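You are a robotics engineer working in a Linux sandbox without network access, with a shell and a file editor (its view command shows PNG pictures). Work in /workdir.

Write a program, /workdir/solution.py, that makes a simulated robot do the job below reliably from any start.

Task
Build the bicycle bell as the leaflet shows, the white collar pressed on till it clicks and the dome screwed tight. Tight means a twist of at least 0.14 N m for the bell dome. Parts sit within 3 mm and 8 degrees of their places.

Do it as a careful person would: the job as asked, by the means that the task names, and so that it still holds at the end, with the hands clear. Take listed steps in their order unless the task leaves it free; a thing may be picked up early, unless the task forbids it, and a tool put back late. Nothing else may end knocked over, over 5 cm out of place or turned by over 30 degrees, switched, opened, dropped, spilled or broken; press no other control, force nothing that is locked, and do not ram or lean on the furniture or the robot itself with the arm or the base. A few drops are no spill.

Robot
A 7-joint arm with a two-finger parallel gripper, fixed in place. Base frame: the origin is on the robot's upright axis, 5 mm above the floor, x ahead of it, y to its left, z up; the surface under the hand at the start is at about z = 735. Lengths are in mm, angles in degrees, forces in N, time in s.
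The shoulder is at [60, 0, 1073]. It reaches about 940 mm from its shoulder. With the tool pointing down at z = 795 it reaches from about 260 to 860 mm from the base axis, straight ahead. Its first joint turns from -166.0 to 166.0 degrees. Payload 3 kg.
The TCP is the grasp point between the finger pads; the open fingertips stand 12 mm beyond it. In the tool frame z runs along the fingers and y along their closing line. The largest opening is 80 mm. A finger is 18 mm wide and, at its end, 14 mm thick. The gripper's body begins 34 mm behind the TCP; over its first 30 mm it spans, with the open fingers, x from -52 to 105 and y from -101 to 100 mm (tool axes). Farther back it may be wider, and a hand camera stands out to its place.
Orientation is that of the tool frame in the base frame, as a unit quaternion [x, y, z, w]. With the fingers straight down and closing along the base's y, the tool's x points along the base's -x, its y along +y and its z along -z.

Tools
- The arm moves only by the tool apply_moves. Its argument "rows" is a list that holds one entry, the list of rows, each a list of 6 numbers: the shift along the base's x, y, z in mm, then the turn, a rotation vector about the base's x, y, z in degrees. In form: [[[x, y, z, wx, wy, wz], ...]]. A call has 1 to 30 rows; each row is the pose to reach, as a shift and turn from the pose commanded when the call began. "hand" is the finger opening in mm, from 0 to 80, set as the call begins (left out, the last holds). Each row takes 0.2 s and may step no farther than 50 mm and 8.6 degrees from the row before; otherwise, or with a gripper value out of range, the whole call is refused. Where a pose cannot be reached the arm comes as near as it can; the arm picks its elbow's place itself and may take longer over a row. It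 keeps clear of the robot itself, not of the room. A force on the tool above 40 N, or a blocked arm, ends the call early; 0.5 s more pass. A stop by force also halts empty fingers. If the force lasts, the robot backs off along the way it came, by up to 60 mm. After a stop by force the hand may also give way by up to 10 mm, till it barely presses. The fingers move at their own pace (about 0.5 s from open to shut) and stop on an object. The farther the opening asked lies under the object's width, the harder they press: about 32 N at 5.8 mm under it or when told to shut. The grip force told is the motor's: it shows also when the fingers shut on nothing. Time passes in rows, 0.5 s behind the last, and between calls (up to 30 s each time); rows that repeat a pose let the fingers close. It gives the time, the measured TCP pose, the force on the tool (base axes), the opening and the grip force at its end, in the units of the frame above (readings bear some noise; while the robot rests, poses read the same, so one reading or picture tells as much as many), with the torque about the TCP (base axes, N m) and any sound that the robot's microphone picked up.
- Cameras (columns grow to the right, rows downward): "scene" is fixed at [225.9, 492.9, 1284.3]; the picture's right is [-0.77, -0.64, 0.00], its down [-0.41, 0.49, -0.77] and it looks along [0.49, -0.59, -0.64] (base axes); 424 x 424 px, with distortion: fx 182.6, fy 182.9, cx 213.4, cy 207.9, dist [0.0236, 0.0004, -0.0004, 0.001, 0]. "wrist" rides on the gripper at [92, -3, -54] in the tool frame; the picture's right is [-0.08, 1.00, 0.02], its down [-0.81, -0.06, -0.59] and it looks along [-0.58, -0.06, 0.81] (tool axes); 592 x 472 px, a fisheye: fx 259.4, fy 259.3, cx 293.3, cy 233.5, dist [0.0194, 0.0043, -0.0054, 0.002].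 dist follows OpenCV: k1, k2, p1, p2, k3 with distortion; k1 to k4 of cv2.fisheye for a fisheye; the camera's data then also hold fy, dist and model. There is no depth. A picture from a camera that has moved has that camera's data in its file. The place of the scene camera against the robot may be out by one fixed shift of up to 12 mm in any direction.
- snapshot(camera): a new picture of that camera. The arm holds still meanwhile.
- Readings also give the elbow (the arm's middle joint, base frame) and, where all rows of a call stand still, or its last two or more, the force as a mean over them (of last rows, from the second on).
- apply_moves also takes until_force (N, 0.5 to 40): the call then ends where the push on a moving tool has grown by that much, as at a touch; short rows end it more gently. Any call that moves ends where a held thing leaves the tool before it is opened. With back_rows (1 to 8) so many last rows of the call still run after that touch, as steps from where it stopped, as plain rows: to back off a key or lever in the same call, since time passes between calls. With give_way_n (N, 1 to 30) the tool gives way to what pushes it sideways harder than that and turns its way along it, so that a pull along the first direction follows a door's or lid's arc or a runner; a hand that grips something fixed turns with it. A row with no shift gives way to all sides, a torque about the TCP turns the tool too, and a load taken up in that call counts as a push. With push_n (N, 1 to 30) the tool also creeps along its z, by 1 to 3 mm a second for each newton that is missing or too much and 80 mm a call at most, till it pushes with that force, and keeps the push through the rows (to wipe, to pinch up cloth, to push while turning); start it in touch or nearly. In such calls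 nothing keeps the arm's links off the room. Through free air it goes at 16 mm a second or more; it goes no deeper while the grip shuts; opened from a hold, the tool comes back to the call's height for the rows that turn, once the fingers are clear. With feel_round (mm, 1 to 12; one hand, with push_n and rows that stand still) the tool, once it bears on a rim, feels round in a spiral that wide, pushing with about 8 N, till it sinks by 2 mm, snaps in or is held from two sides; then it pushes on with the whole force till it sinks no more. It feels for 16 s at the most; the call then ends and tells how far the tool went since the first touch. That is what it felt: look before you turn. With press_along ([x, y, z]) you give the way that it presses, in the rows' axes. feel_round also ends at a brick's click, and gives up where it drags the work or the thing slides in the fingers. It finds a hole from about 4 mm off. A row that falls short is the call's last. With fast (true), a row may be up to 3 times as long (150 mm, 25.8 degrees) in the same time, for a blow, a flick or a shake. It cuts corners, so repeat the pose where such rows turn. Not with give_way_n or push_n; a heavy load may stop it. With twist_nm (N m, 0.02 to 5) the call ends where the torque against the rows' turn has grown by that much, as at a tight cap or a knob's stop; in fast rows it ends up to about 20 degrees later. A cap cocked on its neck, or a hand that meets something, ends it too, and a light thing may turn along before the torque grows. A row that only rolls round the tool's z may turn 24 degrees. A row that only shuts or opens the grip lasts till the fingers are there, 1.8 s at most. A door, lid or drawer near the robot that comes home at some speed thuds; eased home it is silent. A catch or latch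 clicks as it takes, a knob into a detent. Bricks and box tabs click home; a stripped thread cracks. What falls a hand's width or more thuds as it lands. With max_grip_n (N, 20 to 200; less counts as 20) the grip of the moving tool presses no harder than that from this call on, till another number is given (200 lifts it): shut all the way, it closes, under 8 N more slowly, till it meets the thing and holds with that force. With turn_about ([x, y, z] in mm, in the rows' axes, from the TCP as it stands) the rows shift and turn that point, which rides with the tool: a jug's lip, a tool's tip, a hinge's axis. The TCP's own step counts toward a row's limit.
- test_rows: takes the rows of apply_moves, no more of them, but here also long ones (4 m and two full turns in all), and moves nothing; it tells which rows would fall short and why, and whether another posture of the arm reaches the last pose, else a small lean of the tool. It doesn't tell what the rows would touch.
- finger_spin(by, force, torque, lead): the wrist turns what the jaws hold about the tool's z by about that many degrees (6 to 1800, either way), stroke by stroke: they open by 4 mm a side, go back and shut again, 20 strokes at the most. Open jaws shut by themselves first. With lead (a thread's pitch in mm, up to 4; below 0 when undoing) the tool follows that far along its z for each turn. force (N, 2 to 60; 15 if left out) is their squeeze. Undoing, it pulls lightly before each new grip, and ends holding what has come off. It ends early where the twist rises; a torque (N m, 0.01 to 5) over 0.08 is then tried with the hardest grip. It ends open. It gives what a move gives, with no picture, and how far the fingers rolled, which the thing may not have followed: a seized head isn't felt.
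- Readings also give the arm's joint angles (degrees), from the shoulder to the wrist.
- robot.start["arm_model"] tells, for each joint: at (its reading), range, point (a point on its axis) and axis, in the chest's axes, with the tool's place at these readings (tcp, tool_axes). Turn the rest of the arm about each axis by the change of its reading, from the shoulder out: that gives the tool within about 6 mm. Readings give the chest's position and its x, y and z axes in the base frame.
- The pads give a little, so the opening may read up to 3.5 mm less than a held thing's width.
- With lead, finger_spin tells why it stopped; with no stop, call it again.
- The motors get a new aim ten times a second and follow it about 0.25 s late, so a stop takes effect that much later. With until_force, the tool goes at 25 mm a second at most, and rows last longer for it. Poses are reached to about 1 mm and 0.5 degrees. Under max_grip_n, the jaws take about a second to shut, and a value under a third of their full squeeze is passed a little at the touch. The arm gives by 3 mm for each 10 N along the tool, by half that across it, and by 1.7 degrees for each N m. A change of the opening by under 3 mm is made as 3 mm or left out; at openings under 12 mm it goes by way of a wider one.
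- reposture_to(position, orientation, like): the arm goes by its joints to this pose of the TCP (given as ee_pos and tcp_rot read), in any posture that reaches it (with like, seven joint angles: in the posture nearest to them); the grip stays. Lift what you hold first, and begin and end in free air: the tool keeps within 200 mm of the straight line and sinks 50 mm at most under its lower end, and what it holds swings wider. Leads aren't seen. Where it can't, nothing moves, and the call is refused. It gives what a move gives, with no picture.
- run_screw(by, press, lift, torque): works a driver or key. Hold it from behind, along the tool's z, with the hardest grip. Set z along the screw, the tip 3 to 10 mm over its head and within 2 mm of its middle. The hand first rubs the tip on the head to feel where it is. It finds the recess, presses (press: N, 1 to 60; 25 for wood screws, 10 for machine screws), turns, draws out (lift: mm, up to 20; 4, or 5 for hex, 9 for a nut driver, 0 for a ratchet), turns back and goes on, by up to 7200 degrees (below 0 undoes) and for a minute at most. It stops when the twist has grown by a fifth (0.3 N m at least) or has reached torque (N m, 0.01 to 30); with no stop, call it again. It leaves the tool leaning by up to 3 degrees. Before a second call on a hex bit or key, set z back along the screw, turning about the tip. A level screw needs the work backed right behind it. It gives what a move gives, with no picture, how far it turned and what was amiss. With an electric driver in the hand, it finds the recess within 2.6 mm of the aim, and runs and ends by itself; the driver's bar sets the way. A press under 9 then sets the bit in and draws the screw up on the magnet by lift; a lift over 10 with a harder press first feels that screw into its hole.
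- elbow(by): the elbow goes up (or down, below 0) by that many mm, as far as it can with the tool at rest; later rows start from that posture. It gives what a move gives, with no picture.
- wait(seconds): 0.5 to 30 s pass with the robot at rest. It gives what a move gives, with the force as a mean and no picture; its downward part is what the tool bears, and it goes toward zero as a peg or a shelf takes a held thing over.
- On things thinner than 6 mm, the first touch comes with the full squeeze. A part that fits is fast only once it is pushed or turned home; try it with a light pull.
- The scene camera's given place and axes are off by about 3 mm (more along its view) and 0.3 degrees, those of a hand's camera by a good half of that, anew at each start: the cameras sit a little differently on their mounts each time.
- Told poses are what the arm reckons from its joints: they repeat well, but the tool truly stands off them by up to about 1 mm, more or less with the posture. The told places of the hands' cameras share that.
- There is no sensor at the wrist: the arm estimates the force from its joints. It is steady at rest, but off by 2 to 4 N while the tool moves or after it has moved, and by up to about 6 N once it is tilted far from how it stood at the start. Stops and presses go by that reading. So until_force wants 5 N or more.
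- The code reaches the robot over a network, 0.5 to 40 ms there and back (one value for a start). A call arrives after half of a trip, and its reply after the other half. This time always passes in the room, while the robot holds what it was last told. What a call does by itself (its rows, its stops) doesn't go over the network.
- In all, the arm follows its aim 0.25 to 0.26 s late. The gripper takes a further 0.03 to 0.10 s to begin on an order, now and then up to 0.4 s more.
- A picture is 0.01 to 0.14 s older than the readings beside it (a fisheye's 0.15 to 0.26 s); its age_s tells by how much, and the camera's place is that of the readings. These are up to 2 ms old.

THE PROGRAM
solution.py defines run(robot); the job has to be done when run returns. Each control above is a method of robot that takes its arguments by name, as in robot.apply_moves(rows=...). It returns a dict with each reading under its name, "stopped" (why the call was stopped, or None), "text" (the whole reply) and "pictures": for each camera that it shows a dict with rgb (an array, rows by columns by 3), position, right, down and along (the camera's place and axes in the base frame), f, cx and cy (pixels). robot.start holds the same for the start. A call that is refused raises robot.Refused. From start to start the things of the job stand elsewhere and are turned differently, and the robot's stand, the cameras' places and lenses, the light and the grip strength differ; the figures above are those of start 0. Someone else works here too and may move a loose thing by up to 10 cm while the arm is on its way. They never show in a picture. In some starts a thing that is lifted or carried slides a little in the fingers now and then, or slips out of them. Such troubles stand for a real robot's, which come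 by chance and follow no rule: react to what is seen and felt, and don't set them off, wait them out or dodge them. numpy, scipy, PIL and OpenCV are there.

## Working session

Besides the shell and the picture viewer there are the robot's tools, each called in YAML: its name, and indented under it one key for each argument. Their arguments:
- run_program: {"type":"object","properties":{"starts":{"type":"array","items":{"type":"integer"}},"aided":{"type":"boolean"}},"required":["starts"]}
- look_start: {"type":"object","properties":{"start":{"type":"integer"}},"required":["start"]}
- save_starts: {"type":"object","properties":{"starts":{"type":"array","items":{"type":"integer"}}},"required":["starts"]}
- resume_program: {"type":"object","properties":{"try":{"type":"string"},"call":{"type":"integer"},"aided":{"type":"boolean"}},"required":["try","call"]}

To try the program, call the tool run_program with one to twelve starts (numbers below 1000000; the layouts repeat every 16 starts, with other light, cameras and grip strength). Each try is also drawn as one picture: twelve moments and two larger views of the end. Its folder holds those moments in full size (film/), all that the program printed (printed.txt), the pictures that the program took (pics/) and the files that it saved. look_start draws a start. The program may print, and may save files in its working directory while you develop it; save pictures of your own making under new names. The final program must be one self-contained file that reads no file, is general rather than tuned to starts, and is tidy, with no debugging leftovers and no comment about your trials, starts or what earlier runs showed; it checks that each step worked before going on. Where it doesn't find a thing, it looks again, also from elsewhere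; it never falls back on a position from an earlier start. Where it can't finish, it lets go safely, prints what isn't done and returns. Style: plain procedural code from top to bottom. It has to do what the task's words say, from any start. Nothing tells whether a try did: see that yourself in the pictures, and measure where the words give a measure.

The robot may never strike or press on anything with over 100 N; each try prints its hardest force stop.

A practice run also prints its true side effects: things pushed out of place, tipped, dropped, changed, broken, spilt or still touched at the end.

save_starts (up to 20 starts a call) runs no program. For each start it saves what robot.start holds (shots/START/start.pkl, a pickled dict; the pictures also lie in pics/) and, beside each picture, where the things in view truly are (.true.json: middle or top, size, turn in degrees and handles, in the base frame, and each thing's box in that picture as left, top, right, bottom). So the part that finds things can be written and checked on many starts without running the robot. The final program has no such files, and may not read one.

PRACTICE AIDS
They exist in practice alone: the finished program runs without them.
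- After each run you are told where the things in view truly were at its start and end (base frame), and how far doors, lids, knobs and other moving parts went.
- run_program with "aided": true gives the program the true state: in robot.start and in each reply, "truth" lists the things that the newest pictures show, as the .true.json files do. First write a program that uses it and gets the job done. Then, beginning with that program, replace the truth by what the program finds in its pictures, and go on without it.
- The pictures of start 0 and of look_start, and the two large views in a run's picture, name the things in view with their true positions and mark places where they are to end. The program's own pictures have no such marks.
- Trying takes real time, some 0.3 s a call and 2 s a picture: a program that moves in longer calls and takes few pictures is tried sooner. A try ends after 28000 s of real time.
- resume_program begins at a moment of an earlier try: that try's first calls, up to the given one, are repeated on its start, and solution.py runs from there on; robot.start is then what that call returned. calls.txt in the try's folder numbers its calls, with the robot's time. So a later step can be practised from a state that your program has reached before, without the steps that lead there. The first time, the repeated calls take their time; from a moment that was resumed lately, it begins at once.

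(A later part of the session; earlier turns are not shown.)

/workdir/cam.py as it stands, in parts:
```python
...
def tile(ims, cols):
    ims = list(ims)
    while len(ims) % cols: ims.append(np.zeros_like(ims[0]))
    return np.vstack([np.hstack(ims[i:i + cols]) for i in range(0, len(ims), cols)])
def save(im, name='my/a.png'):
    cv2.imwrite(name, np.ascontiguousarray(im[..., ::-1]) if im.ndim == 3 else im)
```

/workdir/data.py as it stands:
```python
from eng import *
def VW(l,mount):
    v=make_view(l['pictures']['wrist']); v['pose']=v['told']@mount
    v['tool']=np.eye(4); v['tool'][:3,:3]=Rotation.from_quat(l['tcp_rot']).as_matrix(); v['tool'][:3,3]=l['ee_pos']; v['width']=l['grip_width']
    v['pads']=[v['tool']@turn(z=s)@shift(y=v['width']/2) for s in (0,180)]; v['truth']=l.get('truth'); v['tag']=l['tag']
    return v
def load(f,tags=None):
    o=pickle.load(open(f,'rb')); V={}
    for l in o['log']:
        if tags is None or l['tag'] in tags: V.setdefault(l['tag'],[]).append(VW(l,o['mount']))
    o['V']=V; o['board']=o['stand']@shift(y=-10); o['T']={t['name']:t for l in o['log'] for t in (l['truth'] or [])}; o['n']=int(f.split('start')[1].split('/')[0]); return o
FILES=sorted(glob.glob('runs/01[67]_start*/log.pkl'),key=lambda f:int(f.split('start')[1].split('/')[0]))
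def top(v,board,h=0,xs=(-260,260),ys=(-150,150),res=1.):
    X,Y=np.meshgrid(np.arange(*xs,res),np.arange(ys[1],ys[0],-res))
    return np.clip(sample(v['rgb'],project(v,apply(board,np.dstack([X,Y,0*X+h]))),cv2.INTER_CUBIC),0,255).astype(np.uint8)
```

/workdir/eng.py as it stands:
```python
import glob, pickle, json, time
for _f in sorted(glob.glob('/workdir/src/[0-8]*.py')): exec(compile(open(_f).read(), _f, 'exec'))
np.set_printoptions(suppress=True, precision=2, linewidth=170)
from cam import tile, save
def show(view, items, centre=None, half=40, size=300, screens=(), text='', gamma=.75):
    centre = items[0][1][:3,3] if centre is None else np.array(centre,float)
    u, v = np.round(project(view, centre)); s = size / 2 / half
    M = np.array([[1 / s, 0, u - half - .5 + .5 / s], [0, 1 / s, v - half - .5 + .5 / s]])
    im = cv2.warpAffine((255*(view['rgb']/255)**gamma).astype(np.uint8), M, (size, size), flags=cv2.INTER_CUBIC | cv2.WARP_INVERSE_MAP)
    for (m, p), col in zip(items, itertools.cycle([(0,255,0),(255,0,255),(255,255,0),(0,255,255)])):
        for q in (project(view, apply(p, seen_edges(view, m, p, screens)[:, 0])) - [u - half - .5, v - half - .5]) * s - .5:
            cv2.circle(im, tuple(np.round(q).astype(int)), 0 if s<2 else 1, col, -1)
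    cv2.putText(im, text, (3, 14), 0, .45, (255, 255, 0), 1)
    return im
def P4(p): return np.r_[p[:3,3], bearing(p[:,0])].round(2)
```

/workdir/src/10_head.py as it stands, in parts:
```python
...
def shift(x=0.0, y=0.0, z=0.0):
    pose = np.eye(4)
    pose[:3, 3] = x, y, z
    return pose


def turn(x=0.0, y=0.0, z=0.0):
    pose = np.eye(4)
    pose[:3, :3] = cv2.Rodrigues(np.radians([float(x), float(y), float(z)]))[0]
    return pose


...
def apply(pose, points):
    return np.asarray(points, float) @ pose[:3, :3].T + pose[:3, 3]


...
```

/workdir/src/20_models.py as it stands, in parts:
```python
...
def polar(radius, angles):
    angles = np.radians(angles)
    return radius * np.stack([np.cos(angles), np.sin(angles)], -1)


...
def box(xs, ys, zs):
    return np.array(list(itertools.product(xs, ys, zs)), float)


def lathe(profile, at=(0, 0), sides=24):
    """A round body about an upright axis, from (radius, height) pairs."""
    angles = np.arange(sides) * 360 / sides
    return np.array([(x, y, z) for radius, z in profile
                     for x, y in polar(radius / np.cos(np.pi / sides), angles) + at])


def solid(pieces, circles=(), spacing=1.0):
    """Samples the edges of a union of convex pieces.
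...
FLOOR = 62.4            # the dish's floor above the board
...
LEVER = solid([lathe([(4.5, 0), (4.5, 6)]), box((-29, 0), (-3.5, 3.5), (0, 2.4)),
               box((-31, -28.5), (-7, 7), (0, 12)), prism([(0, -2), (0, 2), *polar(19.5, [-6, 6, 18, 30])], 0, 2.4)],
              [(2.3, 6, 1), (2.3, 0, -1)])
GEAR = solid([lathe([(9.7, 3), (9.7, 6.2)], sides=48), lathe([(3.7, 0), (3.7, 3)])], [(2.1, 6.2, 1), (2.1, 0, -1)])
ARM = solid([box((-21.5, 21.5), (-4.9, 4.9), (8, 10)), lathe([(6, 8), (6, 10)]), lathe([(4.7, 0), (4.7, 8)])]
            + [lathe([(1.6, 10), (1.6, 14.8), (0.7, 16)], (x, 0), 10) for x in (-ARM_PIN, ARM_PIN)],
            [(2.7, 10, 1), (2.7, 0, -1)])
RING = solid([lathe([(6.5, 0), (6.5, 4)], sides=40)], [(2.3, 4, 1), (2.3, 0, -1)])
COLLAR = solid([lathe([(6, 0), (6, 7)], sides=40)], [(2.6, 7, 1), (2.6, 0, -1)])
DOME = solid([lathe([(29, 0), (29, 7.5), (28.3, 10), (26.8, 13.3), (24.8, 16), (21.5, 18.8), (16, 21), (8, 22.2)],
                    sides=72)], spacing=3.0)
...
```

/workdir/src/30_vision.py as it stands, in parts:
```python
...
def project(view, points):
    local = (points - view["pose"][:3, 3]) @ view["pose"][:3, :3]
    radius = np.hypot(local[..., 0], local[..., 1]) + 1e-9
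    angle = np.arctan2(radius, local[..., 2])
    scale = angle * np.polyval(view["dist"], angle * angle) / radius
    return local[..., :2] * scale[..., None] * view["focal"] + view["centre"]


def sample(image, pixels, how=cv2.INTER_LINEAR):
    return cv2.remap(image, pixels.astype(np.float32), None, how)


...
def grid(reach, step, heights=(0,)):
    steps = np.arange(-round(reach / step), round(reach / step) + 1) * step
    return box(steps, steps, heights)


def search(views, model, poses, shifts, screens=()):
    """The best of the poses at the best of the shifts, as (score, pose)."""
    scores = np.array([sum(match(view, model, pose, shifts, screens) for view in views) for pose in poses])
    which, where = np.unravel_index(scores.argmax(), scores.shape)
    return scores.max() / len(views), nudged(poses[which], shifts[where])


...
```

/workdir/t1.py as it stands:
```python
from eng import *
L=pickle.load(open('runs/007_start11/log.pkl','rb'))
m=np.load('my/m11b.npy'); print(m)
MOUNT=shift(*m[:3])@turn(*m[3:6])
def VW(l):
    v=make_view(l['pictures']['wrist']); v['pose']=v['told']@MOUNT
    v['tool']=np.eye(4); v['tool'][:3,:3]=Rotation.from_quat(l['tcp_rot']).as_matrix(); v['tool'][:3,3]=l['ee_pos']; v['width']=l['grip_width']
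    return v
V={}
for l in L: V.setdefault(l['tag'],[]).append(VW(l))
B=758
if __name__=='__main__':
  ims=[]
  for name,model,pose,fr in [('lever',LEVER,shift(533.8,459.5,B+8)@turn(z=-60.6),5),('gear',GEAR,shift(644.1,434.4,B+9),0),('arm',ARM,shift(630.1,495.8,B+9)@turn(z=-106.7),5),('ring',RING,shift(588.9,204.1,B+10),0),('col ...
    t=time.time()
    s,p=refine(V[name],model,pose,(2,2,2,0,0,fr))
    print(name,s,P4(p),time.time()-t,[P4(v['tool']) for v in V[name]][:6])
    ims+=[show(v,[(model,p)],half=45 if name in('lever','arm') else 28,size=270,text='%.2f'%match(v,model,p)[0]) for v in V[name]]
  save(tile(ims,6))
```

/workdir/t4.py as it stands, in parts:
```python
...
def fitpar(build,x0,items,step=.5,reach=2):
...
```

```bash
cd /workdir && cat > t6.py <<'E'
from data import *
R={}
def feat(rgb,ref):
    l=np.log((rgb+8)/(ref+8)); return np.stack([l.mean(-1),l[...,0]-l[...,1],(l[...,0]+l[...,1])/2-l[...,2]],-1)
def col(v,pts): return np.median(sample(v['rgb'],project(v,pts)[None])[0],0)
ring=lambda r,z: np.c_[polar(r,np.arange(0,360,20)),np.full(18,z)]
for f in FILES:
    o=load(f); B=o['board']; V=o['V']; ov=V['survey'][-1]
    ref=col(ov,apply(B,box(range(-120,120,8),range(-110,-50,8),[0])))
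    t=o['T']['thumb lever']; g=shift(*t['centre'][:2],B[2,3]+8)@turn(z=t['yaw']+61)@shift(6); g=search([V['lever'][0]],LEVER,[g],grid(8,.7))[1]
    c=o['T']['bell dome']['centre']
    a=shift(*apply(B,[-168,50,19]))@turn(z=o['T']['striker arm']['yaw'])
    for n,pts,vn in [('gear',apply(B@shift(-105,50),ring(6,15)),'gear'),('arm',apply(a,box([-12,-9,-6,6,9,12],[-2,2],[0])),'arm'),('ring',apply(B@shift(107.5,-55),ring(4.5,14)),'ring'),('ring',apply(B@shift(163.3,-55),ring(4.5,14)),'ring'),
        ('collar',apply(B@shift(100,50),ring(4.3,17)),'collar'),('lever',apply(g,box(range(-26,16,2),[0],[2.4])),'lever'),('dome',apply(shift(*c[:2],B[2,3]),ring(15,21)),'dome'),
        ('table',apply(B,box(range(-200,200,20),[-140],[-12])),None),('plate',apply(B,box(range(-40,40,10),[-22],[19])),None),('block',apply(B,box([-170,-140],[-67,-43],[8])),'lever'),('dish',apply(o['stand'],ring(20,FLOOR)),'cal'),('board',apply(B@shift(100,50),ring(30,0)),'collar'),('board',apply(B@shift(-168,50),ring(35,0)),'arm')]:
        R.setdefault((n,'ov'),[]).append(feat(col(ov,pts),ref))
        if vn: R.setdefault((n,'cl'),[]).append(feat(col(V[vn][0],pts),ref))
    R.setdefault('ref',[]).append(ref)
for k,r in R.items(): r=np.array(r); print(k,'mean',r.mean(0),'sd',r.std(0),'min',r.min(0),'max',r.max(0))
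E
python3 t6.py
```

```text
('gear', 'ov') mean [0.19 0.47 1.47] sd [0.18 0.07 0.31] min [-0.19  0.37  0.86] max [0.48 0.61 2.1 ]
('gear', 'cl') mean [-0.85  0.64  1.76] sd [0.18 0.07 0.35] min [-1.19  0.51  1.15] max [-0.58  0.74  2.39]
('arm', 'ov') mean [0.03 0.87 0.7 ] sd [0.14 0.18 0.17] min [-0.27  0.62  0.42] max [0.21 1.16 1.13]
('arm', 'cl') mean [-0.79  1.66  1.2 ] sd [0.21 0.22 0.41] min [-1.2   1.4   0.62] max [-0.42  2.18  2.34]
('ring', 'ov') mean [0.44 0.27 0.29] sd [0.24 0.05 0.05] min [-0.02  0.18  0.22] max [0.87 0.39 0.4 ]
('ring', 'cl') mean [0.1  0.33 0.43] sd [0.21 0.05 0.08] min [-0.33  0.25  0.31] max [0.54 0.44 0.62]
('collar', 'ov') mean [0.61 0.25 0.3 ] sd [0.15 0.04 0.04] min [0.35 0.19 0.22] max [0.92 0.35 0.36]
('collar', 'cl') mean [0.54 0.27 0.34] sd [0.16 0.05 0.04] min [0.24 0.2  0.27] max [0.78 0.38 0.42]
('lever', 'ov') mean [-0.73  0.34  0.46] sd [0.12 0.06 0.08] min [-0.98  0.21  0.36] max [-0.51  0.42  0.73]
('lever', 'cl') mean [-0.86  0.3   0.36] sd [0.1  0.05 0.03] min [-1.03  0.22  0.31] max [-0.71  0.42  0.45]
('dome', 'ov') mean [ 0.04 -0.26  0.38] sd [0.22 0.18 0.08] min [-0.32 -0.55  0.23] max [0.61 0.15 0.52]
('dome', 'cl') mean [-0.51 -0.67  0.43] sd [0.19 0.19 0.15] min [-0.83 -0.92  0.1 ] max [-0.06 -0.16  0.63]
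('table', 'ov') mean [0.31 0.41 0.74] sd [0.13 0.04 0.15] min [0.08 0.34 0.54] max [0.56 0.46 0.99]
('plate', 'ov') mean [-0.47  0.01 -0.04] sd [0.12 0.03 0.05] min [-0.64 -0.06 -0.14] max [-0.26  0.07  0.06]
('block', 'ov') mean [0.16 0.47 0.83] sd [0.08 0.08 0.11] min [-0.01  0.37  0.63] max [0.3  0.64 1.06]
('block', 'cl') mean [0.09 0.48 0.87] sd [0.13 0.09 0.11] min [-0.26  0.38  0.68] max [0.28 0.66 1.14]
('dish', 'ov') mean [0.16 0.31 0.42] sd [0.14 0.05 0.04] min [-0.02  0.24  0.36] max [0.39 0.43 0.53]
('dish', 'cl') mean [0.02 0.31 0.39] sd [0.13 0.05 0.03] min [-0.25  0.23  0.33] max [0.23 0.41 0.46]
('board', 'ov') mean [0.   0.01 0.02] sd [0.07 0.03 0.03] min [-0.12 -0.03 -0.03] max [0.15 0.06 0.07]
('board', 'cl') mean [-0.25 -0.01 -0.02] sd [0.14 0.04 0.05] min [-0.53 -0.08 -0.12] max [0.08 0.13 0.08]
ref mean [ 79.7  105.   126.69] sd [11.76 16.03 15.02] min [65.66 78.41 98.72] max [102.25 126.17 151.6 ]
```

```bash
cd /workdir
cat ex5.py | tail -32; head -c 5000 runs/015_start43/printed.txt; echo; tail -c 2500 runs/013_start11/printed.txt
```

```text
    note(robot.apply_moves(rows=[[[0] * 6] * 3], hand=w + 6))
    move(robot, S['p'] + 30 * EZ, R); move(robot, S['p'] - 20 * R[:, 0], R); snap(robot, name + ' placed')
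def run(robot):
    note(robot.start)
    move(robot, [500, 400, 950], down(13))

    global BASE, F
    move(robot, [600, 315, 990], down(13))
    T = {t['name'].split()[-1]: t for t in robot.snapshot(camera='wrist')['truth']}
    B = np.mean([T['stand']['foot_top_z'][0], T['stand']['foot_top_z'][1] - 86.6, T['collar']['centre'][2] - 13.6, T['dome']['centre'][2] - 11]); F = B + 62.4
    BASE = np.array(T['stand']['centre'][:2])
    def tr(*n):
        t = robot.snapshot(camera='wrist')['truth']
        return [(k['yaw'], k['tilt'], np.round(np.array(k['centre']) - S['p'], 1).tolist(), k['foot_top_z'][0] - B) for k in t if k['name'].split()[-1] in n]

    off = pick(robot, 'dome', T['dome']['centre'][:2], B + 2, 103, 58)
    place(robot, 'dome', off, BASE, F + 3, 20, 28, None, 4)
    for stroke in range(14):
        r = note(robot.apply_moves(rows=[[[0, 0, 0, 0, 0, -a] for a in (15, 38, 61, 84, 99)]]))
        z = S['p'][2]
        note(robot.apply_moves(rows=[[[0] * 6]], hand=68))
        move(robot, np.r_[BASE, z], down(28), astep=5.4 , hold=2)
        note(robot.apply_moves(rows=[[[0] * 6]], hand=0, max_grip_n=200))
        note(robot.apply_moves(rows=[[[0, 0, -1.0, 0, 0, 0]]]))
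    for k in range(26):
        r = note(robot.apply_moves(rows=[[[0, 0, 0, 0, 0, -4]] * 1]))
        t = [r['wrist_torque'][2]] + [note(robot.wait(seconds=0.5))['wrist_torque'][2] for i in range(3)]
        q = robot.snapshot(camera='wrist'); a = q['pictures']['wrist']['right']
        print(28 - 4 * k - 4, round(np.degrees(np.arctan2(-a[0], a[1])) - (24 - 4 * k), 1), t, [k['yaw'] for k in q['truth'] if k['name'] in ('bell dome', 'bell stand')])
    note(robot.apply_moves(rows=[[[0] * 6]], hand=68))
    print([note(robot.wait(seconds=0.5))['wrist_torque'][2] for i in range(3)])
    move(robot, S['p'] + 50 * EZ)
dome gripped 56.9 28.0 [0.1, -1.6, -1.7] [0.0, 0.0, 0.0, -0.14, -0.18, 0.32]
  truth dome above [([627.0, 322.0, 840.0], 143.0, 0, [829.0, 852.0])]
7.1 4.2;   truth dome down [([628.0, 322.0, 828.0], 144.0, 0, [817.0, 839.0])]
24 3.9 [0.06, 0.06, 0.06, 0.07] [-169.0, -77.0]
20 3.9 [0.09, 0.08, 0.07, 0.08] [-173.0, -77.0]
16 3.9 [0.0, -0.01, 0.0, 0.0] [-177.0, -77.0]
12 4.1 [-0.01, 0.0, -0.01, -0.01] [179.0, -77.0]
8 3.9 [0.02, 0.01, 0.03, 0.02] [175.0, -77.0]
4 3.9 [0.03, 0.03, 0.03, 0.03] [171.0, -77.0]
0 3.8 [0.15, 0.13, 0.15, 0.14] [167.0, -77.0]
-4 4.0 [0.23, 0.23, 0.22, 0.23] [163.0, -77.0]
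-8 4.1 [0.24, 0.21, 0.22, 0.21] [159.0, -77.0]
-12 4.1 [0.19, 0.2, 0.21, 0.21] [155.0, -77.0]
-16 4.0 [0.32, 0.28, 0.31, 0.28] [151.0, -77.0]
-20 4.2 [0.26, 0.26, 0.28, 0.27] [147.0, -77.0]
-24 4.5 [0.6, 0.49, 0.51, 0.42] [143.0, -77.0]
-28 4.8 [0.67, 0.61, 0.57, 0.52] [142.0, -79.0]
-32 4.6 [0.62, 0.62, 0.65, 0.6] [142.0, -79.0]
-36 4.8 [0.68, 0.64, 0.64, 0.63] [142.0, -79.0]
-40 4.9 [0.64, 0.7, 0.56, 0.6] [141.0, -79.0]
-44 4.5 [0.39, 0.42, 0.41, 0.35] [141.0, -80.0]
-48 4.8 [0.59, 0.59, 0.48, 0.55] [140.0, -80.0]
-52 4.5 [0.68, 0.66, 0.49, 0.45] [138.0, -83.0]
-56 4.6 [0.68, 0.52, 0.57, 0.47] [134.0, -87.0]
-60 4.6 [0.69, 0.7, 0.62, 0.55] [131.0, -90.0]
-64 4.6 [0.67, 0.7, 0.52, 0.46] [129.0, -92.0]
-68 4.9 [0.55, 0.53, 0.47, 0.48] [128.0, -93.0]
-72 4.6 [0.57, 0.52, 0.46, 0.36] [126.0, -95.0]
-76 5.0 [0.75, 0.73, 0.74, 0.55] [125.0, -96.0]
[0.0, 0.01, 0.0]

  0.2 12.6] [-5.3 -2.5 23.3]
    99.9 [ 0.7  0.2 12.6] [-6.1 -2.9 25.2]
    100.8 [ 0.8  0.2 12.6] [-6.9 -3.4 27.2]
    101.8 [ 0.8  0.3 12.6] [-6.7 -3.4 27.1]
    102.7 [ 0.8  0.3 12.6] [-7.6 -3.8 29. ]
  truth collar down [([684.0, 244.0, 762.0], 14.0, 0, [758.0, 765.0])]
  truth collar placed [([684.0, 244.0, 762.0], 14.0, 0, [758.0, 765.0])]
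dome gripped 57.0 27.1 [-0.4, 0.0, -0.9] [-0.3, -0.4, 0.0, 0.13, -0.39, -0.02]
  truth dome above [([628.0, 322.0, 850.0], 146.0, 0, [838.0, 861.0])]
    144.0 [ 0.2 -0.   9.9] [-0.6  0.7  4.2]
  truth dome down [([629.0, 323.0, 840.0], 147.0, 0, [828.0, 851.0])]
0 [0.1, 0.23, 0.34, 0.33, 0.46, 0.23, 0.38, 0.42, 0.07, 0.24, 0.39] open 0.27 [0.  0.2 9.8] 4.1 [(47.0, 828.0), (-77.0, 758.0)]
1 [0.24, 0.2, 0.21, 0.33, 0.24, 0.31, 0.15, 0.26, 0.19, 0.1, 0.16] open 0.15 [0.  0.3 9.8] 2.4 [(-54.0, 828.0), (-77.0, 758.0)]
2 [0.03, 0.18, 0.21, 0.1, 0.2, 0.31, 0.23, 0.09, 0.13, 0.12, 0.28] open 0.26 [-0.1  0.5  9.3] 2.3 [(-153.0, 828.0), (-77.0, 758.0)]
3 [0.28, 0.08, 0.16, 0.26, 0.26, 0.04, 0.13, 0.18, 0.43, 0.12, 0.26] open 0.3 [ 0.3 -0.3  8.7] 2.9 [(106.0, 828.0), (-77.0, 758.0)]
4 [0.33, 0.17, 0.31, 0.42, 0.15, 0.11, 0.26, 0.48, 0.25, 0.27, 0.26] open 0.38 [0.  0.6 8.3] 3.9 [(6.0, 827.0), (-77.0, 758.0)]
5 [0.18, 0.25, 0.22, 0.25, -0.01, 0.25, 0.26, 0.06, 0.29, 0.25, 0.18] open 0.25 [0.2 0.3 8.3] 3.0 [(-94.0, 827.0), (-77.0, 758.0)]
6 [0.15, 0.13, 0.24, 0.12, 0.11, 0.26, 0.12, -0.02, 0.16, 0.34, 0.2] open 0.21 [0.3 0.3 8. ] 2.8 [(166.0, 827.0), (-77.0, 758.0)]
7 [0.04, 0.13, 0.14, 0.2, 0.27, 0.26, 0.26, 0.12, 0.29, 0.19, 0.35] open 0.2 [0.3 0.  8.3] 3.1 [(66.0, 827.0), (-77.0, 758.0)]
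8 [0.09, 0.2, 0.31, 0.18, 0.02, 0.31, 0.14, 0.29, 0.16, 0.22, 0.1] open 0.26 [0.  0.7 8.2] 2.6 [(-34.0, 826.0), (-77.0, 758.0)]
9 [0.14, 0.18, 0.08, 0.2, 0.13, 0.19, 0.18, 0.2, 0.19, 0.31, 0.01] open 0.13 [0.1 0.2 8. ] 2.4 [(-134.0, 826.0), (-77.0, 758.0)]
10 [0.16, 0.1, -0.04, 0.11, 0.24, 0.08, 0.24, 0.3, 0.22, 0.1, 0.07] open 0.18 [0.3 0.1 8.1] 3.5 [(126.0, 826.0), (-77.0, 758.0)]
11 [0.2, 0.15, 0.27, 0.34, -0.05, 0.12, 0.15, 0.31, 0.17, 0.23, 0.12] open 0.28 [0.2 0.2 7.8] 2.8 [(26.0, 826.0), (-77.0, 758.0)]
12 [0.18, 0.24, 0.16, 0.16, 0.18, 0.32, 0.2, 0.18, -0.11, 0.25, 0.12] open 0.18 [0.2 0.3 7.6] 3.7 [(-74.0, 826.0), (-77.0, 758.0)]
13 [0.04, 0.25, 0.15, 0.02, 0.08, 0.06, 0.12, 0.14, 0.26, 0.17, 0.23] open 0.34 [0.4 0.2 7.5] 2.5 [(-174.0, 825.0), (-77.0, 758.0)]
  truth dome placed [([629.0, 323.0, 836.0], -174.0, 0, [825.0, 848.0])]
```

```bash
cd /workdir && cat > t7.py <<'E'
from data import *
from t4 import fitpar
O=[load(f,['lever','side','gear','arm','ring','collar','dome']) for f in FILES[:8]]
BLOCK=lambda x: solid([box(x[:2],x[2:4],(0,8))],spacing=2)
print('block',fitpar(BLOCK,[-177,-133,-72,-38],[(o['V']['lever'][0],o['board'],()) for o in O]))
def handle(x):
    X,H,r,Y,c=x
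    pts=[(-Y,0),(-Y,H-c),(-Y+.3*c,H-.3*c),(-Y+c,H),(Y-c,H),(Y-.3*c,H-.3*c),(Y,H-c),(Y,0)]
    ball=lathe([(r*np.cos(a),r*np.sin(a)) for a in np.radians([-75,-45,-15,15,45,75])],sides=12)
    return solid([np.vstack([ball+(X,*a),ball+(X,*b)]) for a,b in zip(pts,pts[1:])],spacing=2)
x,c=fitpar(handle,[221,31,4,48,10],[(o['V'][k][i],o['board'],()) for o in O for k,i in (('dome',0),('side',1),('ring',0))]); print('handle',x,c)
for n,m,p,h in [('gear',GEAR,(-105,50),9),('arm',ARM,(-168,50),9),('ring',RING,(107.5,-55),10),('collar',COLLAR,(100,50),10)]:
    print(n,fitpar(lambda x: solid([lathe([(x[0],0),(x[0],h)])]),[5],[(o['V'][n][0],o['board']@shift(*p),[(m,o['board']@shift(*p,h))]) for o in O],.25))
for n,m in [('lever',LEVER),('gear',GEAR),('arm',ARM),('ring',RING),('collar',COLLAR),('dome',DOME)]:
    lo,hi=m['corners'].min(0),m['corners'].max(0); P=np.random.rand(40000,3)*(hi-lo)+lo
    ins=np.any([(P@q[:,:3].T+q[:,3]).max(1)<0 for q in m['planes']],0); c=P[ins].mean(0)
    D=np.random.randn(3000,3); D/=np.linalg.norm(D,axis=1)[:,None]; C=m['corners'][ConvexHull(m['corners']).vertices]-c
    for it in range(400):
        E=D+np.random.randn(*D.shape)*(.05 if it<300 else .01); E/=np.linalg.norm(E,axis=1)[:,None]
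        b=(E@C.T).max(1)<(D@C.T).max(1); D[b]=E[b]
    key=np.c_[np.degrees(np.arccos(-D[:,2])),np.degrees(np.arctan2(D[:,1],D[:,0]))*(n in('lever','arm'))*(abs(D[:,2])<.995)]
    u,inv,k=np.unique((key/15).round(),axis=0,return_counts=True,return_inverse=True)
    print(n,c.round(1),[(key[inv==i].mean(0).round().tolist(),round(k[i]/30)) for i in range(len(u)) if k[i]>20])
o=O[7]
save(tile([show(o['V'][k][i],[(handle(x),o['board'])],centre=apply(o['board'],[220,0,20]),half=130,size=500) for k,i in (('dome',0),('ring',0))],2))
E
python3 t7.py
```

```text
[  0.07   2.39  -1.95  -0.11  -0.05  -0.11 689.82 234.33 775.22 601.41 149.69 771.78 628.61 322.88 824.38  27.47]
block (array([-177.88, -137.62,  -72.25,  -38.38]), np.float32(-5.839075))Traceback (most recent call last):
  File "/workdir/t7.py", line 11, in <module>
    x,c=fitpar(handle,[221,31,4,48,10],[(o['V'][k][i],o['board'],()) for o in O for k,i in (('dome',0),('side',1),('ring',0))]); print('handle',x,c)
        ~~~~~~^^^^^^^^^^^^^^^^^^^^^^^^^^^^^^^^^^^^^^^^^^^^^^^^^^^^^^^^^^^^^^^^^^^^^^^^^^^^^^^^^^^^^^^^^^^^^^^^^^^^^^^^^^^^^^^^^
  File "/workdir/t4.py", line 20, in fitpar
    y=x.copy(); y[i]+=s; d=cost(y)
                           ~~~~^^^
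  File "/workdir/t4.py", line 6, in cost
    m=build(x); r=[]
  File "/workdir/t7.py", line 10, in handle
    return solid([np.vstack([ball+(X,*a),ball+(X,*b)]) for a,b in zip(pts,pts[1:])],spacing=2)
  File "/workdir/src/20_models.py", line 28, in solid
    hulls = [ConvexHull(piece) for piece in pieces]
             ~~~~~~~~~~^^^^^^^
  File "scipy/spatial/_qhull.pyx", line 2492, in scipy.spatial._qhull.ConvexHull.__init__
  File "scipy/spatial/_qhull.pyx", line 356, in scipy.spatial._qhull._Qhull.__init__
scipy.spatial._qhull.QhullError: QH6013 qhull input error: input is less than 3-dimensional since all points have the same x coordinate  223

While executing:  | qhull i Qt
Options selected for Qhull 2020.2.r 2020/08/31:
  run-id 1839212205  incidence  Qtriangulate  _pre-merge  _zero-centrum
  _max-width 21  Error-roundoff 2.4e-13  _one-merge 1.7e-12
  _near-inside 8.6e-12  Visible-distance 4.9e-13  U-max-coplanar 4.9e-13
  Width-outside 9.8e-13  _wide-facet 2.9e-12  _maxoutside 2e-12
```

```bash
cd /workdir && sed -i "s/(('dome',0),('side',1),('ring',0))\]);/(('dome',0),('side',1),('ring',0))],.15);/" t7.py && python3 t7.py
```

```text
[  0.07   2.39  -1.95  -0.11  -0.05  -0.11 689.82 234.33 775.22 601.41 149.69 771.78 628.61 322.88 824.38  27.47]
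block (array([-177.88, -137.62,  -72.25,  -38.38]), np.float32(-5.839075))
handle [222.31  31.9    3.1   45.11  10.6 ] -5.0582666
gear (array([5.]), np.float64(nan))
arm (array([5.94]), np.float32(-3.3982325))
ring (array([4.69]), np.float32(-4.5701876))
collar (array([4.94]), np.float32(-6.068892))
lever [-10.    0.5   3. ] [([0.0, 0.0], 36), ([90.0, -180.0], 1), ([90.0, -85.0], 17), ([90.0, 93.0], 12), ([90.0, 180.0], 1), ([170.0, 0.0], 29)]
gear [0.  0.  4.2] [([0.0, 0.0], 43), ([90.0, 0.0], 16), ([180.0, 0.0], 41)]
arm [-0.1  0.   7.4] [([0.0, 0.0], 21), ([81.0, -92.0], 22), ([81.0, 92.0], 21), ([132.0, -90.0], 17), ([132.0, 90.0], 18), ([180.0, 0.0], 2)]
ring [-0.  0.  2.] [([0.0, 0.0], 36), ([90.0, 0.0], 27), ([180.0, 0.0], 37)]
collar [-0.  -0.   3.5] [([0.0, 0.0], 26), ([90.0, 0.0], 50), ([180.0, 0.0], 24)]
dome [ 0.1 -0.   9.4] [([0.0, 0.0], 35), ([180.0, 0.0], 65)]
numpy/_core/fromnumeric.py:3860: RuntimeWarning: Mean of empty slice.
  return _methods._mean(a, axis=axis, dtype=dtype,
numpy/_core/_methods.py:144: RuntimeWarning: invalid value encountered in scalar divide
  ret = ret.dtype.type(ret / rcount)
```

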